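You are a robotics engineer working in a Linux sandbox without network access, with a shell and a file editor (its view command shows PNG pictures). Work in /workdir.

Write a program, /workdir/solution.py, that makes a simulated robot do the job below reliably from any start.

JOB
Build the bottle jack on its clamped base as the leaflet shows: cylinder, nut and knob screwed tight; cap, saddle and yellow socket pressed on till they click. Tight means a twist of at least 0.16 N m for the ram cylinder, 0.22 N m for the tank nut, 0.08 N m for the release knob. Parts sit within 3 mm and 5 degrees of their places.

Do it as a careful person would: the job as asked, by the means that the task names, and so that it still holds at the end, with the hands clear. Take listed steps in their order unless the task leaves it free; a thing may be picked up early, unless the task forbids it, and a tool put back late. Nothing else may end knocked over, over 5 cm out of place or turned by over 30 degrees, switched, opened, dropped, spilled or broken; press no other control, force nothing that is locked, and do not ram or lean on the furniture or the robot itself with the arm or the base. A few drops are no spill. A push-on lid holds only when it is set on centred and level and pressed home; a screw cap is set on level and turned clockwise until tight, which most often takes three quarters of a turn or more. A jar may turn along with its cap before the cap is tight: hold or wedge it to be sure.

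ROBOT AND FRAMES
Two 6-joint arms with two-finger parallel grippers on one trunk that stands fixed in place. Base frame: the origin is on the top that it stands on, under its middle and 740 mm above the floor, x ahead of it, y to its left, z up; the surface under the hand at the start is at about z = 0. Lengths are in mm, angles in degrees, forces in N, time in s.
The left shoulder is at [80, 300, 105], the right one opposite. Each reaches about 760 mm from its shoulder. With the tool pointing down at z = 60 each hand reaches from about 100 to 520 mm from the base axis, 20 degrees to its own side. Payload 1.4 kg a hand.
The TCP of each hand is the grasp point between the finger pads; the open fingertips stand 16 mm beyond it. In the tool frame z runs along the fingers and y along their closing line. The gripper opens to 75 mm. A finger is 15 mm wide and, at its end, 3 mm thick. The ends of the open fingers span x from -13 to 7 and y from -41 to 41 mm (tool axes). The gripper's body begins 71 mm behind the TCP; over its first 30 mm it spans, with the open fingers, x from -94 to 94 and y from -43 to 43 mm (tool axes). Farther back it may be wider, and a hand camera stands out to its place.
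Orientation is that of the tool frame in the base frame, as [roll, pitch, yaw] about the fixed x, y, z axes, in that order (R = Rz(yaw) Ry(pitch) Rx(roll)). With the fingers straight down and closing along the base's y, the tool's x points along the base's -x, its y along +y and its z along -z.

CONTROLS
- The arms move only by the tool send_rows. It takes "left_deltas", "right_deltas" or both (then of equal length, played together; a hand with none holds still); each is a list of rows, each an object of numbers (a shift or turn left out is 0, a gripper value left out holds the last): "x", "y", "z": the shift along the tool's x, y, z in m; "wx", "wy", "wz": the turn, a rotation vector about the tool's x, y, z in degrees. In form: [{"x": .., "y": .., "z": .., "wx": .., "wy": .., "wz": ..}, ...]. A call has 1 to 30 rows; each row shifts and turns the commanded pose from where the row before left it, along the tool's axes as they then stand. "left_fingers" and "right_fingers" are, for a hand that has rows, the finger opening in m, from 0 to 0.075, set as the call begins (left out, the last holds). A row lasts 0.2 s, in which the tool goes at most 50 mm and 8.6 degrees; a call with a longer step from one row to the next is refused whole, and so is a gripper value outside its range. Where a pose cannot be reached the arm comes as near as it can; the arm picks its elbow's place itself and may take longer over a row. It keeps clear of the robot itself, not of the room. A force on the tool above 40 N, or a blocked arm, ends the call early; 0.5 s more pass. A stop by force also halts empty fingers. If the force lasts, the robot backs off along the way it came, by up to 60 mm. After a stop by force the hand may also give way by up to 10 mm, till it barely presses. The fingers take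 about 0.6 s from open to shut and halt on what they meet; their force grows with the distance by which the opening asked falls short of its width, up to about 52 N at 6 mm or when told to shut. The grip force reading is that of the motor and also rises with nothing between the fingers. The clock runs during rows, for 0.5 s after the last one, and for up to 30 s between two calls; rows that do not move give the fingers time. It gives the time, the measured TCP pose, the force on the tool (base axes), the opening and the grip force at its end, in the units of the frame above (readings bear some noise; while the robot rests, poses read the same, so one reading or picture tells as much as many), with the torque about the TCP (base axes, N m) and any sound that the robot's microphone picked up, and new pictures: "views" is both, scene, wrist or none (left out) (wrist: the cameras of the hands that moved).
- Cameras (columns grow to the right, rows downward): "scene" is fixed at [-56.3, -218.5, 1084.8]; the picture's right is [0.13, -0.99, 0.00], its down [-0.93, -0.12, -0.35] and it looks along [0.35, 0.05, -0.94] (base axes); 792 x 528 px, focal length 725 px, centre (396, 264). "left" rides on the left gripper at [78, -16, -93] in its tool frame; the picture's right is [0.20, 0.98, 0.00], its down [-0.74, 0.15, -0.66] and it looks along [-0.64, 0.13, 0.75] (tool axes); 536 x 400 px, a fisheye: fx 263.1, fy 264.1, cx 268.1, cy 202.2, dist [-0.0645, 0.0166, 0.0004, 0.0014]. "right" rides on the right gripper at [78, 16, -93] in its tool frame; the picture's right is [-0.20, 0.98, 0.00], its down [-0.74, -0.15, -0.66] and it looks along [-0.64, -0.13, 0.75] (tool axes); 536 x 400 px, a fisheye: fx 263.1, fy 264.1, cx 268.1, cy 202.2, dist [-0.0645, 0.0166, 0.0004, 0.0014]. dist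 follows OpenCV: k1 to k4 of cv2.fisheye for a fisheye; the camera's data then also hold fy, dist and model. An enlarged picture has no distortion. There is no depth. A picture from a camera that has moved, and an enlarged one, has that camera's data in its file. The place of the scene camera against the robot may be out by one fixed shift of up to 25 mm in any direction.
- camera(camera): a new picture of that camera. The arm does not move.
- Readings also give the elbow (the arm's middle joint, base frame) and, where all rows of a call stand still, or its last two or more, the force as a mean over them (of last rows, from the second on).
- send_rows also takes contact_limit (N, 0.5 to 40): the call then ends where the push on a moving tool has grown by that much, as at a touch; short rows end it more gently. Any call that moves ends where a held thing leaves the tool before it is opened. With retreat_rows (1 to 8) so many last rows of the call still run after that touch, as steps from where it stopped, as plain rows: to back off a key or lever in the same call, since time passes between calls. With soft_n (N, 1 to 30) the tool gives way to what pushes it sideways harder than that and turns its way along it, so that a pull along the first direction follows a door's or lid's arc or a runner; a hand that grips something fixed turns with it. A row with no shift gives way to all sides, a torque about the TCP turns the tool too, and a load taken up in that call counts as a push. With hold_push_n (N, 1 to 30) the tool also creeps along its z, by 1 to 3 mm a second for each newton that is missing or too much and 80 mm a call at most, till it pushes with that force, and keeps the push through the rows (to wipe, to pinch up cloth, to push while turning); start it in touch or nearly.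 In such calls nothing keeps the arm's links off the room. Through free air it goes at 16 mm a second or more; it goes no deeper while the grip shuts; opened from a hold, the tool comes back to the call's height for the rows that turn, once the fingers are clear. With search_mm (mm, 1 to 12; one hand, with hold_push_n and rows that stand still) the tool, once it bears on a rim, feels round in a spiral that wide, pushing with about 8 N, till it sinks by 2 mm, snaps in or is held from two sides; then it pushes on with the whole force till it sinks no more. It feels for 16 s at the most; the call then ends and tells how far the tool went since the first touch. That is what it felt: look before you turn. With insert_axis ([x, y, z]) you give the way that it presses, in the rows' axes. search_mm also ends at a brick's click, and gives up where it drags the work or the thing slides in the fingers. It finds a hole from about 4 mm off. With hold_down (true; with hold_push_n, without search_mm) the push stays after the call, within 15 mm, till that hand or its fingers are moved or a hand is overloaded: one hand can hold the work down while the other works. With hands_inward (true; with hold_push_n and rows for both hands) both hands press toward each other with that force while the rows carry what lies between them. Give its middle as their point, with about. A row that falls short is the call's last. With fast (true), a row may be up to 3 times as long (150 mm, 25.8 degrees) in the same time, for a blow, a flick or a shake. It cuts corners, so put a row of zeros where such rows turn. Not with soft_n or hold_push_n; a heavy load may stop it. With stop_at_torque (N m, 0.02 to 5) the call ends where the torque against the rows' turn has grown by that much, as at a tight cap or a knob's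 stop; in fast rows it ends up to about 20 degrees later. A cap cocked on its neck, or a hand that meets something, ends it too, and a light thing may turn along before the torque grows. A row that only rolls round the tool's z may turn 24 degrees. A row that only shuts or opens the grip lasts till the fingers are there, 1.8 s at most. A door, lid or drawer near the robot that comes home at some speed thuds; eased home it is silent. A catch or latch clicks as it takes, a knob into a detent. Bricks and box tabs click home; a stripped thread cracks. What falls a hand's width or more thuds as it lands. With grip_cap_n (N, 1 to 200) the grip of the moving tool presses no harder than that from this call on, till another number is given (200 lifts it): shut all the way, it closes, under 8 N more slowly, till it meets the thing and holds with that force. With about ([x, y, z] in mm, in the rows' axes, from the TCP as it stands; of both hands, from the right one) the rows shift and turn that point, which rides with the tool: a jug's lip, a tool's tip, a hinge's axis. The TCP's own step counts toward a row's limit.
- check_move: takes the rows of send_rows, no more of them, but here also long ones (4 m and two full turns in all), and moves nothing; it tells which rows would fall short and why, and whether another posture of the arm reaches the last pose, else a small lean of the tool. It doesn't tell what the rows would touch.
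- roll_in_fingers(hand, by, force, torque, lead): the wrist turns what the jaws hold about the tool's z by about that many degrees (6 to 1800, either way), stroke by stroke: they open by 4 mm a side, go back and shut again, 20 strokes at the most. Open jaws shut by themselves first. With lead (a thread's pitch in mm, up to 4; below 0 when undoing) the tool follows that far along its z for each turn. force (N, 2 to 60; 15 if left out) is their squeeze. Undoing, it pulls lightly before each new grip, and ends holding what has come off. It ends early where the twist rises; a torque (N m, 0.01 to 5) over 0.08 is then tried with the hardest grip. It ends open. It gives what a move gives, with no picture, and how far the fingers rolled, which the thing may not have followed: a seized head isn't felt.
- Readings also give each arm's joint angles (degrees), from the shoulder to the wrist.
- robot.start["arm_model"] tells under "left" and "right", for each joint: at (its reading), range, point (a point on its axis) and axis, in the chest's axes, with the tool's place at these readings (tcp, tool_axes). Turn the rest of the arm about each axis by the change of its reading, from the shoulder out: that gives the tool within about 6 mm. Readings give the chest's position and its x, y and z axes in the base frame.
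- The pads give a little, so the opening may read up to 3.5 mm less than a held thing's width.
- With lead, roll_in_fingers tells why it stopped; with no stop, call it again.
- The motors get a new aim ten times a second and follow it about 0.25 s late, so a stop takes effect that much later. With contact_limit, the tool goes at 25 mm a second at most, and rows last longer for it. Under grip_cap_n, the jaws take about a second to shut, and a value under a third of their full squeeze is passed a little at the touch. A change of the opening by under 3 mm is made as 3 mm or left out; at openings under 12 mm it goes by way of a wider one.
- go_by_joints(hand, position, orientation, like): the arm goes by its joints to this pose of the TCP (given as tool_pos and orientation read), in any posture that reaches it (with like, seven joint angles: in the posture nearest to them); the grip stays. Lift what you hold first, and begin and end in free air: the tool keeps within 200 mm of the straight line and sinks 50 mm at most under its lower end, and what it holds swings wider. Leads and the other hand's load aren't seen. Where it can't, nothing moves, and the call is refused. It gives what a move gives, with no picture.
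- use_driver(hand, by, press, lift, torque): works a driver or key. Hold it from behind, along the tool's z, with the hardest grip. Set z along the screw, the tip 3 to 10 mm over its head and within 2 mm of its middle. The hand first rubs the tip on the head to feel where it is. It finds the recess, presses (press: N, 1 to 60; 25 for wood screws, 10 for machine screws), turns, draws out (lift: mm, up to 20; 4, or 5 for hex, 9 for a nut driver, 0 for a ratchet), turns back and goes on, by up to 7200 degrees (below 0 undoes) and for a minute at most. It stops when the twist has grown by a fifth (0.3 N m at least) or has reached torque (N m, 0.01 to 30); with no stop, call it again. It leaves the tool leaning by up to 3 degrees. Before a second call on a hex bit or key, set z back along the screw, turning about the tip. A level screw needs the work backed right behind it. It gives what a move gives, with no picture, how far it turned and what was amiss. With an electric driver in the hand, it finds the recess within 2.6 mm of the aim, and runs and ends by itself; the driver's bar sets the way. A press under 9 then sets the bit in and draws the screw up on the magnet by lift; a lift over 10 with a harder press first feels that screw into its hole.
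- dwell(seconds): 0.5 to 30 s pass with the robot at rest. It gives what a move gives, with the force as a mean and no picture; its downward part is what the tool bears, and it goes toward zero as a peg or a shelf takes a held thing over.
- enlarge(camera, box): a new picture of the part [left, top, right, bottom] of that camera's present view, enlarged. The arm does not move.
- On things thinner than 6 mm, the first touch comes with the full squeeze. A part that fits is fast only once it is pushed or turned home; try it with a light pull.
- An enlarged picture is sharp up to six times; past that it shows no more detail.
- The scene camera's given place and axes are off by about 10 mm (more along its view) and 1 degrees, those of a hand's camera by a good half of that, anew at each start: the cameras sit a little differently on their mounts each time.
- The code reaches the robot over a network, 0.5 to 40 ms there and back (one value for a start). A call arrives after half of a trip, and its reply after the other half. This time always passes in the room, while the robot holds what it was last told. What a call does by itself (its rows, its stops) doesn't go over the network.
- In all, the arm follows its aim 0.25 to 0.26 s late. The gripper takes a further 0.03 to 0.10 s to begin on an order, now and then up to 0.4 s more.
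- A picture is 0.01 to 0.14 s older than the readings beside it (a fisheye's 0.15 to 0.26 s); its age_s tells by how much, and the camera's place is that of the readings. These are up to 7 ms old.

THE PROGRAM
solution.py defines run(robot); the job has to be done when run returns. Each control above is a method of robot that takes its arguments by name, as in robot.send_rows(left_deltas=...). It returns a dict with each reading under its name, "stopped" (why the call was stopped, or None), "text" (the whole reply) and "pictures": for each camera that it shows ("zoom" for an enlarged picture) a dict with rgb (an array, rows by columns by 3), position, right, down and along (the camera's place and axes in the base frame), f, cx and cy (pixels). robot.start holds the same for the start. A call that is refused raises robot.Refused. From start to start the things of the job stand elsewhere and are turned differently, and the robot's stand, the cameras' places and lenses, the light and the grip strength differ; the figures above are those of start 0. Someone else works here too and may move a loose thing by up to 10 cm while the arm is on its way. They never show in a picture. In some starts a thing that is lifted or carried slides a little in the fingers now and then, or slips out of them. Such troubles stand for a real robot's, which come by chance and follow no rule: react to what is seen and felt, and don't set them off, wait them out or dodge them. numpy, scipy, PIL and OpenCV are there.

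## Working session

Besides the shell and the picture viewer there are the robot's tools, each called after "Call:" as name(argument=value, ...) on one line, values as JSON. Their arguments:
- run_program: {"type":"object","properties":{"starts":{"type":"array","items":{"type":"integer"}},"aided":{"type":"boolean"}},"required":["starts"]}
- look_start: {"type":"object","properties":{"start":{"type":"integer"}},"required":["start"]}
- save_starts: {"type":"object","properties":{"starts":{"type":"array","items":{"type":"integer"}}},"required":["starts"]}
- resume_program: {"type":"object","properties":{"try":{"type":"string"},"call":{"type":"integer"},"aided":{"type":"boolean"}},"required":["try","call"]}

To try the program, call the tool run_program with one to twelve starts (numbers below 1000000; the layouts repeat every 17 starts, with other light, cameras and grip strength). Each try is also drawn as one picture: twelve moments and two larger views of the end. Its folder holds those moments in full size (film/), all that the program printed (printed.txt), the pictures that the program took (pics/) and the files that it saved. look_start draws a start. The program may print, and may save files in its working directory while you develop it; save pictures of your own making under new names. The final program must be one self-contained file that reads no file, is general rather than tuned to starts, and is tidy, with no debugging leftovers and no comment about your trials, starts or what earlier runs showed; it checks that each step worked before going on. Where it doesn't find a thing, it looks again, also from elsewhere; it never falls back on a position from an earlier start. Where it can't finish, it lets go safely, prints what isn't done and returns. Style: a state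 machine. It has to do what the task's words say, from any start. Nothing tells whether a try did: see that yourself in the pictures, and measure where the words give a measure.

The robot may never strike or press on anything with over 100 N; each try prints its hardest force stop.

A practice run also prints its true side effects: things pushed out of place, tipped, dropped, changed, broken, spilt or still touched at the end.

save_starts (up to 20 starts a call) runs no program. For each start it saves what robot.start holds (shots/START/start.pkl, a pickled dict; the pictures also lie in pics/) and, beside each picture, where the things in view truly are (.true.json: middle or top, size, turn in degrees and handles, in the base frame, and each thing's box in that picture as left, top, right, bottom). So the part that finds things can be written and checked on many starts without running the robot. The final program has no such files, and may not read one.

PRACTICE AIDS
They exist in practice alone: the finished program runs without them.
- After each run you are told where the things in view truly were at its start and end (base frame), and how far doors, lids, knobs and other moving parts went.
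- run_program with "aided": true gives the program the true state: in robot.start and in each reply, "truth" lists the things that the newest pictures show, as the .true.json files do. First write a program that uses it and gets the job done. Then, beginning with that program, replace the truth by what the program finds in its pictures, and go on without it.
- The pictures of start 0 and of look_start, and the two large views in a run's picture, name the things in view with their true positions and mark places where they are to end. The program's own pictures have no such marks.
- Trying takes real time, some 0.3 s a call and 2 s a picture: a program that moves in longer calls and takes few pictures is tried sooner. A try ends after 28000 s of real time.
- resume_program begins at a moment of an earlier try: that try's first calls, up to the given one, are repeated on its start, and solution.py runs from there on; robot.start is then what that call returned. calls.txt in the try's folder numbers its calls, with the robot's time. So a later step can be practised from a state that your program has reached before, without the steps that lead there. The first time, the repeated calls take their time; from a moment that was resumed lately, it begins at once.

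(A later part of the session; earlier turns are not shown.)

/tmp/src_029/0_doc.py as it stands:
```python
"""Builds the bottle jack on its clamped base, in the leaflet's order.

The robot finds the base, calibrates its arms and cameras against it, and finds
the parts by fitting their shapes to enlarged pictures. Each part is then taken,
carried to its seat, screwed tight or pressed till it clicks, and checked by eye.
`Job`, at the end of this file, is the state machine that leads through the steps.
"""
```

```bash
cd /workdir; wc -l src/*; cat w/final.sh w/mk.sh w/cfg.py w/exp7.py
```

```text
     7 src/0_doc.py
   100 src/a_geom.py
   179 src/b_shape.py
   280 src/c_pic.py
    86 src/d_kin.py
    99 src/e_models.py
   149 src/f_rig.py
   361 src/g_arm.py
   300 src/h_cell.py
   307 src/h_find.py
   300 src/i_plan.py
   248 src/k_work.py
   214 src/l_job.py
     3 src/z_run.py
  2633 total
#!/bin/bash
cd /workdir; cat src/0_doc.py src/[a-z]_*.py | grep -v '# dev$' > solution.py; python3 -m py_compile solution.py; python3 -m pyflakes solution.py 2>/dev/null; wc -l solution.py
#!/bin/bash
cd /workdir; (echo 'import os; os.environ["OPENBLAS_NUM_THREADS"]="1"'; cat src/[a-y]_*.py w/dev.py "$@") > solution.py; python3 -m py_compile solution.py
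RESUME=None
def run(robot):
    robot=Spy(robot)
    try:
        if RESUME:
            c=restore(robot,RESUME);job=Job(robot);job.cell=job.finder.cell=c;job.run(job.next_part)
        else:
            job=Job(robot);job.run(job.wake)
        log('END',job.cell.built)
    except Exception:
        import traceback;log(traceback.format_exc());print('CRASH')
```

```bash
cd /workdir; cat src/0_doc* src/a_geom* src/d_kin* src/g_arm*
```

```text
"""Builds the bottle jack on its clamped base, in the leaflet's order.

The robot finds the base, calibrates its arms and cameras against it, and finds
the parts by fitting their shapes to enlarged pictures. Each part is then taken,
carried to its seat, screwed tight or pressed till it clicks, and checked by eye.
`Job`, at the end of this file, is the state machine that leads through the steps.
"""
import collections
import contextlib
import dataclasses
import functools
import itertools
import math
import re

import cv2
import numpy as np
from scipy.spatial import ConvexHull
from scipy.spatial.distance import cdist
from scipy.spatial.transform import Rotation

EX, EY, EZ = np.eye(3)
HANDS = ("left", "right")


# ---------------------------------------------------------------------------
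# Poses (4 x 4 matrices, mm) and twists (shift in mm, then turn in degrees)
# ---------------------------------------------------------------------------

def unit(v):
    v = np.asarray(v, float)
    return v / np.maximum(np.linalg.norm(v, axis=-1, keepdims=True), 1e-12)


def norm(v):
    return float(np.linalg.norm(v))


def rot(vector_deg):
    return cv2.Rodrigues(np.radians(np.asarray(vector_deg, float)))[0]


def rotvec(R):
    return Rotation.from_matrix(R[:3, :3]).as_rotvec(degrees=True)


def pose(p=(0, 0, 0), R=None):
    T = np.eye(4)
    T[:3, 3] = p
    if R is not None:
        T[:3, :3] = R
    return T


def spin(degrees):
    return pose(R=rot(EZ * degrees))


def inv(T):
    return pose(-T[:3, :3].T @ T[:3, 3], T[:3, :3].T)


def apply(T, X):
    return np.asarray(X, float) @ T[:3, :3].T + T[:3, 3]


def shifted(T, d):
    return pose(T[:3, 3] + d, T[:3, :3])


def twisted(T, twist):
    """T shifted, and turned about its own origin, along the parent's axes."""
    return pose(T[:3, 3] + twist[:3], rot(twist[3:]) @ T[:3, :3])


def twist_between(A, B):
    return np.r_[B[:3, 3] - A[:3, 3], rotvec(B[:3, :3] @ A[:3, :3].T)]


def angle_between(a, b):
    return math.degrees(math.acos(float(np.clip(unit(a) @ unit(b), -1, 1))))


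def tilt_of(T):
    return angle_between(T[:3, 2], EZ)


def swing(a, b):
    """The shortest turn that takes direction a to direction b."""
    axis = np.cross(a, b)
    if norm(axis) < 1e-9:
        axis = np.cross(a, EX if abs(a[0]) < 0.9 else EY)
    return rot(unit(axis) * angle_between(a, b))


def heading(v):
    return math.degrees(math.atan2(v[1], v[0]))


def wrap(degrees):
    return (degrees + 180.0) % 360.0 - 180.0


def skew(v):
    return np.array([[0, -v[2], v[1]], [v[2], 0, -v[0]], [-v[1], v[0], 0.0]])


# ---------------------------------------------------------------------------
# Arm kinematics. Joint angles are zero with the upper arm upright, the forearm
# ahead and the fingers down; both arms turn about the same axes.
# ---------------------------------------------------------------------------

ARM_FOOT = {"left": np.array([60.0, 300.0, 0.0]), "right": np.array([60.0, -300.0, 0.0])}
JOINT_POINTS = np.array([(0, 0, 64.1), (20, 0, 105), (20, 0, 369), (265, 0, 429), (265, 0, 355), (265, 0, 319.75)])
JOINT_AXES = np.array([EZ, EY, EY, EY, EX, EZ])
TOOL_AT_ZERO = pose((221, 0, 188.75), np.diag([-1.0, 1.0, -1.0]))
WRIST_IN_TOOL = np.array([-44.0, 0.0, -166.25])
JOINT_LOW = np.array([-148.0, -88.0, -88.0, -178.0, -88.0, -118.0])
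JOINT_HIGH = np.array([148.0, 118.0, 85.0, -2.0, 88.0, 118.0])
JOINT_STIFFNESS = np.radians([80.0, 80.0, 80.0, 10.0, 10.0, 10.0])
GRAVITY = 9.81
FRICTION = 4.5     # N that the joints' friction may add to the vertical force


def chain(hand, q):
    """Joint points, joint axes and the tool pose at these joint angles."""
    T, points, axes = pose(ARM_FOOT[hand]), [], []
    for point, axis, angle in zip(JOINT_POINTS, JOINT_AXES, q):
        points.append(apply(T, point))
        axes.append(T[:3, :3] @ axis)
        R = rot(axis * angle)
        T = T @ pose(point - R @ point, R)
    return np.array(points), np.array(axes), T @ TOOL_AT_ZERO


def forward(hand, q):
    """The tool pose at these joint angles; q may be a stack."""
    q, T = np.radians(q), pose(ARM_FOOT[hand])
    for k, (point, axis) in enumerate(zip(JOINT_POINTS, JOINT_AXES)):
        angle, K = q[..., k, None, None], np.zeros((4, 4))
        K[:3, :3], K[:3, 3] = skew(axis), -skew(axis) @ point
        T = T @ (np.eye(4) + np.sin(angle) * K + (1 - np.cos(angle)) * (K @ K))
    return T @ TOOL_AT_ZERO


def joints_for(hand, T):
    """Joint angles for one tool pose or a stack of them; NaN where the arm is too short."""
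    R = T[..., :3, :3]
    w = T[..., :3, 3] + R @ WRIST_IN_TOOL - ARM_FOOT[hand]
    yaw = np.arctan2(w[..., 1], w[..., 0])
    c, s = np.cos(yaw)[..., None], np.sin(yaw)[..., None]
    M = R * [-1, 1, -1]
    ahead, aside = c * M[..., 0, :] + s * M[..., 1, :], c * M[..., 1, :] - s * M[..., 0, :]
    pitch = np.arctan2(ahead[..., 2], M[..., 2, 2])
    r = np.hypot(w[..., 0], w[..., 1]) + 74 * np.sin(pitch) - 20
    z = w[..., 2] + 74 * np.cos(pitch) - 105
    upper, fore, span = 264.0, math.hypot(245, 60), np.hypot(r, z)
    with np.errstate(invalid="ignore"):
        bend = np.arccos((span ** 2 - upper ** 2 - fore ** 2) / (2 * upper * fore))
    shoulder = np.arctan2(r, z) - np.arctan2(fore * np.sin(bend), upper + fore * np.cos(bend))
    elbow = bend - math.atan2(245, 60)
    return np.degrees(np.stack([yaw, shoulder, elbow, pitch - shoulder - elbow,
                                -np.arcsin(np.clip(aside[..., 2], -1, 1)),
                                np.arctan2(aside[..., 0], aside[..., 1])], -1))


def joint_margin(q):
    """Degrees left to the nearest joint limit or to the stretched elbow; below zero if out of reach."""
    margin = np.minimum(np.minimum(q - JOINT_LOW, JOINT_HIGH - q).min(-1), q[..., 2] + 58)
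    return np.nan_to_num(margin, nan=-90.0)


def joint_leads(hand, q, force):
    """Degrees by which the aim must lead each soft joint for the tool to exert a force."""
    points, axes, tool = chain(hand, q)
    return np.cross(axes, tool[:3, 3] - points) @ force / 1000 / JOINT_STIFFNESS


def reading_pose(reply, hand):
    R = Rotation.from_euler("xyz", reply[hand + "_orientation"], degrees=True).as_matrix()
    return pose(reply[hand + "_tool_pos"], R)


def rows_along(poses):
    """Rows for send_rows that lead from the first of these poses through the others."""
    rows = []
    for A, B in zip(poses, poses[1:]):
        step = inv(A) @ B
        values = np.r_[step[:3, 3] / 1000, rotvec(step)]
        rows.append({k: round(float(v), 6) for k, v in zip(("x", "y", "z", "wx", "wy", "wz"), values)})
    return rows


# ---------------------------------------------------------------------------
# Room to move
# ---------------------------------------------------------------------------

class Setback(Exception):
    """A step did not work out; the state machine looks again and goes on."""


def hand_spheres(opening):
    """Spheres (x, y, z, r in the tool frame) that fill the fingers, the body and the camera."""
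    finger = np.array([
        (4, 1.5, 14.3, 1.8), (-4, 1.5, 14.3, 1.8), (3.5, 2, 8, 2.4), (-3, 2, 8, 2.4), (-9.5, 2, 8, 2.4),
        (3, 2.8, 0, 3.1), (-6, 2.8, 0, 3.1), (-15.5, 2.8, 0, 3.1), (2, 3.8, -10, 4.1), (-11, 3.8, -10, 4.1),
        (-23.5, 3.8, -10, 4.1), (0, 6, -22, 6.3), (-17, 6, -22, 6.3), (-34, 6, -22, 6.3),
        (-2, 9, -36, 9.3), (-24, 9, -36, 9.3), (-47, 9, -36, 9.3),
        (-5, 12, -53, 14), (-30, 12, -53, 14), (-56, 12, -53, 14), (-81, 12, -56, 14)])
    finger = finger + (0, opening / 2, 0, 0)
    body = [(x, y, -73, 14) for x in (-8, -32, -56, -80) for y in (-31, -10, 10, 31)]
    rest = [(-44, 0, -105, 31), (-82, 0, -93, 20), (-44, 0, -140, 31), (-44, 0, -172, 36),
            (85, 16, -104, 21), (85, -16, -104, 21), (45, 0, -110, 16), (10, 0, -114, 14)]
    return np.vstack([finger, finger * (1, -1, 1, 1), body, rest])


def part_spheres(name, T):
    """Points spread over a part's surface, as spheres."""
    rows = SHAPES[name].rows
    rims, axes = rows[rows[:, 6] == 0], rows[rows[:, 6] > 0]
    rims = rims[::len(rims) // 60 + 1]
    depth = np.minimum(axes[:, :3] - SHAPES[name].low, SHAPES[name].high - axes[:, :3]).min(1)
    axes = axes[depth > axes[:, 6] - 0.1][::4]
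    return np.c_[apply(T, np.vstack([rims, axes])[:, :3]), np.r_[rims[:, 6], axes[:, 6]]]


def link_spheres(hand, q):
    """Spheres that fill an arm's links, from its foot to its wrist; q may be a stack."""
    q = np.radians(np.atleast_2d(q))
    out = np.stack([np.cos(q[:, 0]), np.sin(q[:, 0]), 0 * q[:, 0]], 1)

    def offset(angle, ahead, up):
        c, s = np.cos(angle)[:, None], np.sin(angle)[:, None]
        return out * (ahead * c + up * s) + EZ * (up * c - ahead * s)

    shoulder = ARM_FOOT[hand] + offset(0 * q[:, 0], 20, 105)
    elbow = shoulder + offset(q[:, 1], 0, 264)
    knuckle, wrist = (elbow + offset(q[:, 1] + q[:, 2], ahead, 60) for ahead in (40, 245))
    pitch = q[:, 1:4].sum(1)
    spheres = [(ARM_FOOT[hand] + 35 * EZ + 0 * out, 42), (shoulder - 12 * out - 12 * EZ, 50)]
    spheres += [(shoulder + (elbow - shoulder) * t, 34) for t in (0.15, 0.32, 0.5, 0.68, 0.85)] + [(elbow, 62)]
    spheres += [(knuckle + (wrist - knuckle) * t, 38) for t in (0, 0.25, 0.5, 0.75, 1)]
    spheres += [(wrist + offset(pitch, 45, -35), 36), (wrist + offset(pitch, 70, -74), 38)]
    return np.stack([np.c_[centre, np.full(len(q), r)] for centre, r in spheres], 1)


MAST = np.array([(0, 0, 20, 52)] + [(-0.4 * z, 0, 70 + z, 30) for z in range(0, 500, 35)]
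                + [(-190, 0, z, 35) for z in range(560, 760, 50)] + [(-130, y, 740, 70) for y in (-45, 45)])
PARKED = {"left": np.array([55.0, -25, -10, -8, 0, 0]), "right": np.array([-55.0, -25, -10, -8, 0, 0])}
WAYS_OUT = unit([(0, 0, -1), (-0.8, 0, -1), (1, 0, -0.25)])


def sphere_gaps(centres, radii, others):
    flat = centres.reshape(-1, 3)
    return (cdist(flat, others[:, :3]) - others[:, 3]).min(1).reshape(centres.shape[:-1]) - radii


def glide(A, B, step, turn=6.0):
    """Poses on the straight way from A to B, at most `step` mm and `turn` degrees apart."""
    way = twist_between(A, B)
    n = max(1, math.ceil(norm(way[:3]) / step), math.ceil(norm(way[3:]) / turn))
    return [twisted(A, way * (k + 1) / n) for k in range(n)]


def explore(q0, q1, is_clear, chance):
    """Grow random paths from both ends till two of them can be joined; None if they never can."""
    trees = [[q0]], [[q1]]
    for k in range(500):
        near, far = trees[k % 2], trees[1 - k % 2]
        path = min((near[i] for i in chance.integers(len(near), size=2)), key=len)
        via = path[-1] + chance.normal((0, -0.4, -0.5, 0, 0, 0), (1, 0.8, 0.8, 1, 1.2, 1.6)) * 30 ** chance.uniform(0.2, 1)
        if joint_margin(via) > 2 and is_clear(path[-1], via):
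            near.append(path + [via])
            for other in (far[-1], min(far, key=lambda other: norm(other[-1] - via))):
                if is_clear(via, other[-1]):
                    return (near[-1] + other[::-1])[::-1 if k % 2 else 1]
    return None


class Arm:
    """One arm: its readings, its true pose, and its moves."""

    def __init__(self, cell, hand):
        self.cell, self.hand = cell, hand
        self.play, self.load, self.berth = 0.0, 0.0, 20.0
        self.held, self.grip, self.width = None, None, 0.0
        self.aim, self.q = self.reading(), joints_for(hand, self.reading())

    def value(self, key):
        return self.cell.reply[f"{self.hand}_{key}"]

    def reading(self):
        return reading_pose(self.cell.reply, self.hand)

    def note_reply(self):
        q = joints_for(self.hand, self.reading())
        self.play = float(np.clip(self.play - (q[0] - self.q[0]), -FIRST_JOINT_PLAY, FIRST_JOINT_PLAY))
        self.q = q

    def stance(self):
        return Stance(self.hand, self.q, self.play, self.load)

    def tool(self):
        return self.cell.rig.tool(self.stance())

    def joints(self, T):
        return self.cell.rig.joints(self.hand, T)

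    def margin(self, T):
        return joint_margin(self.joints(T))

    def other(self):
        return self.cell.arms[HANDS[1 - HANDS.index(self.hand)]]

    def spheres(self):
        spheres = hand_spheres(self.value("gripper_width"))
        return spheres if self.held is None else np.vstack([spheres, part_spheres(self.held, self.grip)])

    def gaps(self, T, spheres, ignore=(), parked=False):
        """For each tool pose, the least gap of the arm and these tool spheres to the robot itself, and to all else.

        The other arm counts as it stands, or as it will stand once it is parked.
        """
        links, other = link_spheres(self.hand, np.nan_to_num(self.joints(T))), self.other()
        hand = spheres[:, :3] @ T[:, :3, :3].transpose(0, 2, 1) + T[:, None, :3, 3]
        centres, radii = np.concatenate([hand, links[:, 4:, :3]], 1), np.r_[spheres[:, 3], links[0, 4:, 3]]
        own = np.linalg.norm(hand[:, :, None] - links[:, None, :7, :3], axis=3) - links[:, None, :7, 3]
        others = np.vstack([MAST, link_spheres(other.hand, PARKED[other.hand])[0] if parked else other.body()])
        to_robot = np.minimum((own.min(2) - spheres[:, 3]).min(1), sphere_gaps(centres, radii - 3, others).min(1))
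        radii = radii + np.clip((radii - 6) * 0.35, 0, 8)
        gaps = (centres[..., 2] - radii) * np.where(radii > 5, 1, 4)
        for name, (shape, place, spare) in self.cell.obstacles().items():
            if name not in ignore:
                gaps = np.minimum(gaps, shape.distance(apply(inv(place), centres), radii + 30) - radii - spare)
        if self.cell.unknown_height():
            gaps = np.c_[gaps, hand[..., 2] - spheres[:, 3] + 10 - self.cell.unknown_height()]
        return to_robot, gaps.min(1)

    def clearance(self, T, spheres, parked=False):
        to_robot, to_things = self.gaps(T, spheres, parked=parked)
        return np.minimum(to_robot - self.berth, to_things)

    def is_allowed(self, T, opening):
        """Whether the robot, which keeps clear of itself, lets the hand go to a true pose with this opening."""
        if self.gaps(T[None], hand_spheres(opening), parked=True)[0][0] > self.berth + 8:
            return True
        self.other().park()
        if abs(self.value("gripper_width") - opening) > 3:
            self.jaws(opening)
        inward = unit(min((foot - T[:3, 3] * (1, 1, 0) for foot in ARM_FOOT.values()), key=norm))
        goal = joints_for(self.hand, self.reading_for(shifted(T, inward * self.berth / 4)))
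        if joint_margin(goal) < 0:
            return False
        high = np.r_[goal[0], PARKED[self.hand][1:]]
        way = forward(self.hand, np.vstack([np.linspace(self.q, high, 9)[1:], np.linspace(high, goal, 13)[1:]]))
        text = self.cell.robot.check_move(**{self.hand + "_deltas": rows_along([self.aim, *way])})["text"]
        log("allowed?", goal, text[:200])  # dev
        return f"{len(way)} (row" not in text

    def room(self):
        return self.clearance(self.tool()[None], self.spheres())[0]

    def body(self):
        spheres = self.spheres()
        spheres = spheres[spheres[:, 3] > 3]
        return np.vstack([link_spheres(self.hand, self.q)[0], np.c_[apply(self.tool(), spheres[:, :3]), spheres[:, 3] + 8]])

    # -- moves ---------------------------------------------------------------

    def send(self, aims=(), rest=2, fingers=None, back_out=True, **options):
        """Lead the arm's aim through these poses; where the robot is in its own way, go back the way it came."""
        if fingers is not None:
            options[self.hand + "_fingers"] = float(np.clip(fingers, 0, 75)) / 1000
        aims = [self.aim, *aims]
        margins = joint_margin(joints_for(self.hand, np.array(aims)))
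        if margins.min() < min(-2, margins[0] - 0.5):
            raise Setback("a pose is out of reach")
        aims[1:] = [T for A, B in zip(aims, aims[1:]) for T in glide(A, B, 48, 8.4)]
        rows, self.aim = rows_along(aims) + [{}] * rest, aims[-1]
        for k in range(0, len(rows), 30):
            reply = self.cell.call("send_rows", **{self.hand + "_deltas": rows[k:k + 30]}, **options)
            stopped = reply["stopped"] or "".join(re.findall(r"out of reach.*", reply["text"]))
            if stopped:
                self.aim = self.reading()
                if "would meet" in stopped and back_out:
                    self.berth = min(self.berth + 10, 50)
                    reached = np.argmin([norm(twist_between(self.aim, T)) for T in aims])
                    self.send(aims[max(reached - 1, 0)::-1], back_out=False)
                raise Setback(stopped)

    def reading_for(self, T):
        return self.cell.rig.reading_for(self.hand, T, self.play, self.load)

    def aim_for(self, T, press=0.0):
        """The aim that keeps the tool at a true pose while it bears its load and presses down with this force."""
        q = joints_for(self.hand, self.reading_for(T))
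        if not np.isfinite(q).all():
            raise Setback("a pose is out of reach")
        return forward(self.hand, q + joint_leads(self.hand, q, (GRAVITY * self.load - press) * EZ))

    def lead(self):
        """How far the aim lies beyond where the soft joints have got to."""
        return twist_between(self.reading(), self.aim)

    def forget_lag(self, share):
        """Draw the aim on record toward what the readings imply, since the robot shifts its own aim when it grips."""
        press = self.push() - np.clip(self.push(), -FRICTION, FRICTION)
        self.aim = twisted(self.aim, share * twist_between(self.aim, self.aim_for(self.tool(), press)))

    def line(self, goal, step=20.0, lead=1.0, **options):
        """Go straight to a true tool pose, by at most `step` mm a row, keeping this share of the lag."""
        lag = twist_between(self.aim_for(self.tool()), self.aim)
        self.send(glide(self.aim, twisted(self.aim_for(goal), lag * lead), step), **options)

    def press(self, T, force, **options):
        """Press down with a force on what holds the tool at this true pose."""
        self.send(glide(self.aim, self.aim_for(T, force), 6), **options)

    def relax(self):
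        """Stop pressing on whatever the tool touches."""
        self.press(self.tool(), 0)

    def nudge(self, goal, point, **options):
        """Move so that a point riding with the tool gets to where the goal puts it; small turns are let be."""
        tool = self.tool()
        turn = twist_between(tool, goal)[3:]
        R = rot(turn * (norm(turn) > 0.7)) @ tool[:3, :3]
        self.line(pose(apply(goal, point) - R @ point, R), 6, **options)

    def settle(self, goal, tolerance=0.9, tries=6):
        """Work the joints' friction out of the tool's place, unless the tool comes down on something."""
        for _ in range(tries):
            if norm((goal - self.tool())[:3, 3] * (1, 1, 0.7)) < tolerance:
                break
            self.nudge(goal, np.zeros(3))
            if self.push() > FRICTION + 2:
                self.relax()
                break

    def push(self):
        """The force with which the tool presses down."""
        force = self.cell.reply.get(self.hand + "_mean force") or self.value("ft_force")
        return force[2] + GRAVITY * self.load

    def twist(self, readings=1):
        """The torque with which the tool turns clockwise, seen from above."""
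        values = [self.value("wrist_torque")[2]]
        values += [self.cell.call("dwell", seconds=0.5)[self.hand + "_wrist_torque"][2] for _ in range(readings - 1)]
        return float(np.mean(values))

    def jaws(self, opening, squeeze=200):
        """Move the fingers and give their opening. A part that rights itself in the grip may stop the call."""
        try:
            self.send(rest=3, fingers=opening, grip_cap_n=squeeze)
        except Setback:
            self.send(rest=3, fingers=opening, grip_cap_n=squeeze)
        return self.value("gripper_width")

    def grips(self, name):
        """Whether the fingers stand as far apart as this part is wide at its grip."""
        return -5 < self.value("gripper_width") - self.width < 2 + 5 * (name == "nut")

    def way_is_clear(self, q0, q1, spheres, ends, wanted):
        """Whether the joint-space line keeps the wanted gap, which may taper to that at the route's ends."""
        n = int(np.abs((q1 - q0) * (1, 1, 1, 0.6, 0.5, 0.3)).max() / 2) + 2
        rig = self.cell.rig
        qs = np.linspace(*(rig.true_joints(Stance(self.hand, q, self.play, self.load)) for q in (q0, q1)), n)
        T = rig.foot(self.hand) @ forward(self.hand, qs)
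        needed = np.min([gap - 1.5 + wanted / 230 * np.linalg.norm(T[:, :3, 3] - at, axis=1) for at, gap in ends], 0)
        return bool((self.clearance(T, spheres) > np.minimum(needed, wanted)).all())

    def route(self, goal):
        """Joint waypoints from here to a true tool pose, or None."""
        q0, q1, spheres = self.q, joints_for(self.hand, self.reading_for(goal)), self.spheres()
        if joint_margin(q1) < -0.5:
            return None
        T = np.array([self.tool(), goal])
        ends = list(zip(T[:, :3, 3], self.clearance(T, spheres)))

        def folded(q, by):
            back = np.clip(q[1] + 10, -0.4 * by, 0.6 * by)
            return np.clip(q - (0, back, by - back, 0, 0, 0), np.maximum(JOINT_LOW, (-999, -999, -56, -999, -999, -999)), JOINT_HIGH)

        lifts = (0, 10, 22, 36, 52) if self.held is None else (0, 4, 9, 15, 23, 36, 52)
        lifts = sorted(itertools.product(lifts, lifts), key=norm)
        options = [[folded(q0, a)] * (a > 0) + [folded(q1, b)] * (b > 0) for a, b in lifts]
        high = [np.r_[q[0], -12, -22, -8, 0, q[5] / 2] for q in (q0, q1)]
        options += [[folded(q0, a)] + high + [folded(q1, b)] for a in (0, 15, 35) for b in (0, 15, 35)]
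        known = {}
        for wanted in (28, 12):
            for vias in options:
                path = [q0] + vias + [q1]
                for a, b in zip(path, path[1:]):
                    key = wanted, a.tobytes(), b.tobytes()
                    if key not in known:
                        known[key] = self.way_is_clear(a, b, spheres, ends, wanted)
                    if not known[key]:
                        break
                else:
                    return path
        return explore(q0, q1, lambda a, b: self.way_is_clear(a, b, spheres, ends, 12), self.cell.chance)

    def travel(self, goal):
        """Go to a true tool pose by a way that is clear of everything known."""
        if self.room() < 0:
            self.withdraw()
        path = self.route(goal)
        if path is None:
            raise Setback("no clear way for the arm")
        self.follow(path)

    def follow(self, path):
        """Move through joint waypoints, easing off at each."""
        stops, weight = [], GRAVITY * self.load * EZ
        for a, b in zip(path, path[1:]):
            fine = np.linspace(a, b, int(np.abs(b - a).max() * 3) + 2)
            poses = forward(self.hand, fine)
            shifts = np.linalg.norm(np.diff(poses[:, :3, 3], axis=0), axis=1)
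            turns = np.degrees(np.linalg.norm(np.diff(poses[:, :3, :3], axis=0), axis=(1, 2)) / math.sqrt(2))
            effort = np.r_[0, np.cumsum(np.maximum(shifts / (40 if self.held is None else 24), turns / 7.4))]
            marks = np.linspace(0.4, effort[-1] - 0.3, math.ceil(effort[-1]) + 1) if effort[-1] > 1 else [effort[-1] / 2]
            stops += [*fine[np.searchsorted(effort, marks)], b]
        self.send([forward(self.hand, q + joint_leads(self.hand, q, weight)) for q in stops])
        self.forget_lag(0.3)

    def withdraw(self):
        """Draw the hand back from whatever it is close to, by the straight way that leaves most room."""
        tool, spheres, options = self.tool(), self.spheres(), []
        inward = unit((ARM_FOOT[self.hand] - tool[:3, 3]) * (1, 1, 0))
        for way in [tool[:3, :3] @ way for way in WAYS_OUT] + [EZ, unit(EZ + inward), unit(EZ - inward)]:
            poses = np.array([shifted(tool, way * reach) for reach in range(0, 130, 5)])
            margins = self.margin(poses)
            poses = poses[np.minimum.accumulate(margins) >= min(1, margins[0])]
            gaps = self.clearance(poses, spheres)
            merits = np.minimum(gaps, 18) + 8 * np.minimum(np.minimum.accumulate(gaps), 3) - 0.1 * np.arange(len(poses))
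            options.append((merits.max() + 4 * max(way[2], -way @ tool[:3, 2]), poses[merits.argmax()]))
        self.line(max(options, key=lambda option: option[0])[1], step=8, lead=0.5)

    def rise(self, height):
        """Lift the tool straight up to a height, leaning it outward where the wrist needs that."""
        poses = [self.reading()]
        while poses[-1][2, 3] < height:
            T = shifted(poses[-1], 12 * EZ)
            axis = np.cross(unit((T[:3, 3] - ARM_FOOT[self.hand]) * (1, 1, 0)), EZ)
            leaned = [twisted(T, np.r_[0, 0, 0, axis * lean]) for lean in range(9)]
            poses.append(next((T for T in leaned if joint_margin(joints_for(self.hand, T)) > 2), leaned[4]))
        self.send(poses[1:], 0)

    def park(self):
        """Fold the arm up on its own side, out of the other's way."""
        if np.abs(self.q - PARKED[self.hand]).max() > 8:
            self.travel(self.cell.rig.tool(Stance(self.hand, PARKED[self.hand])))
```

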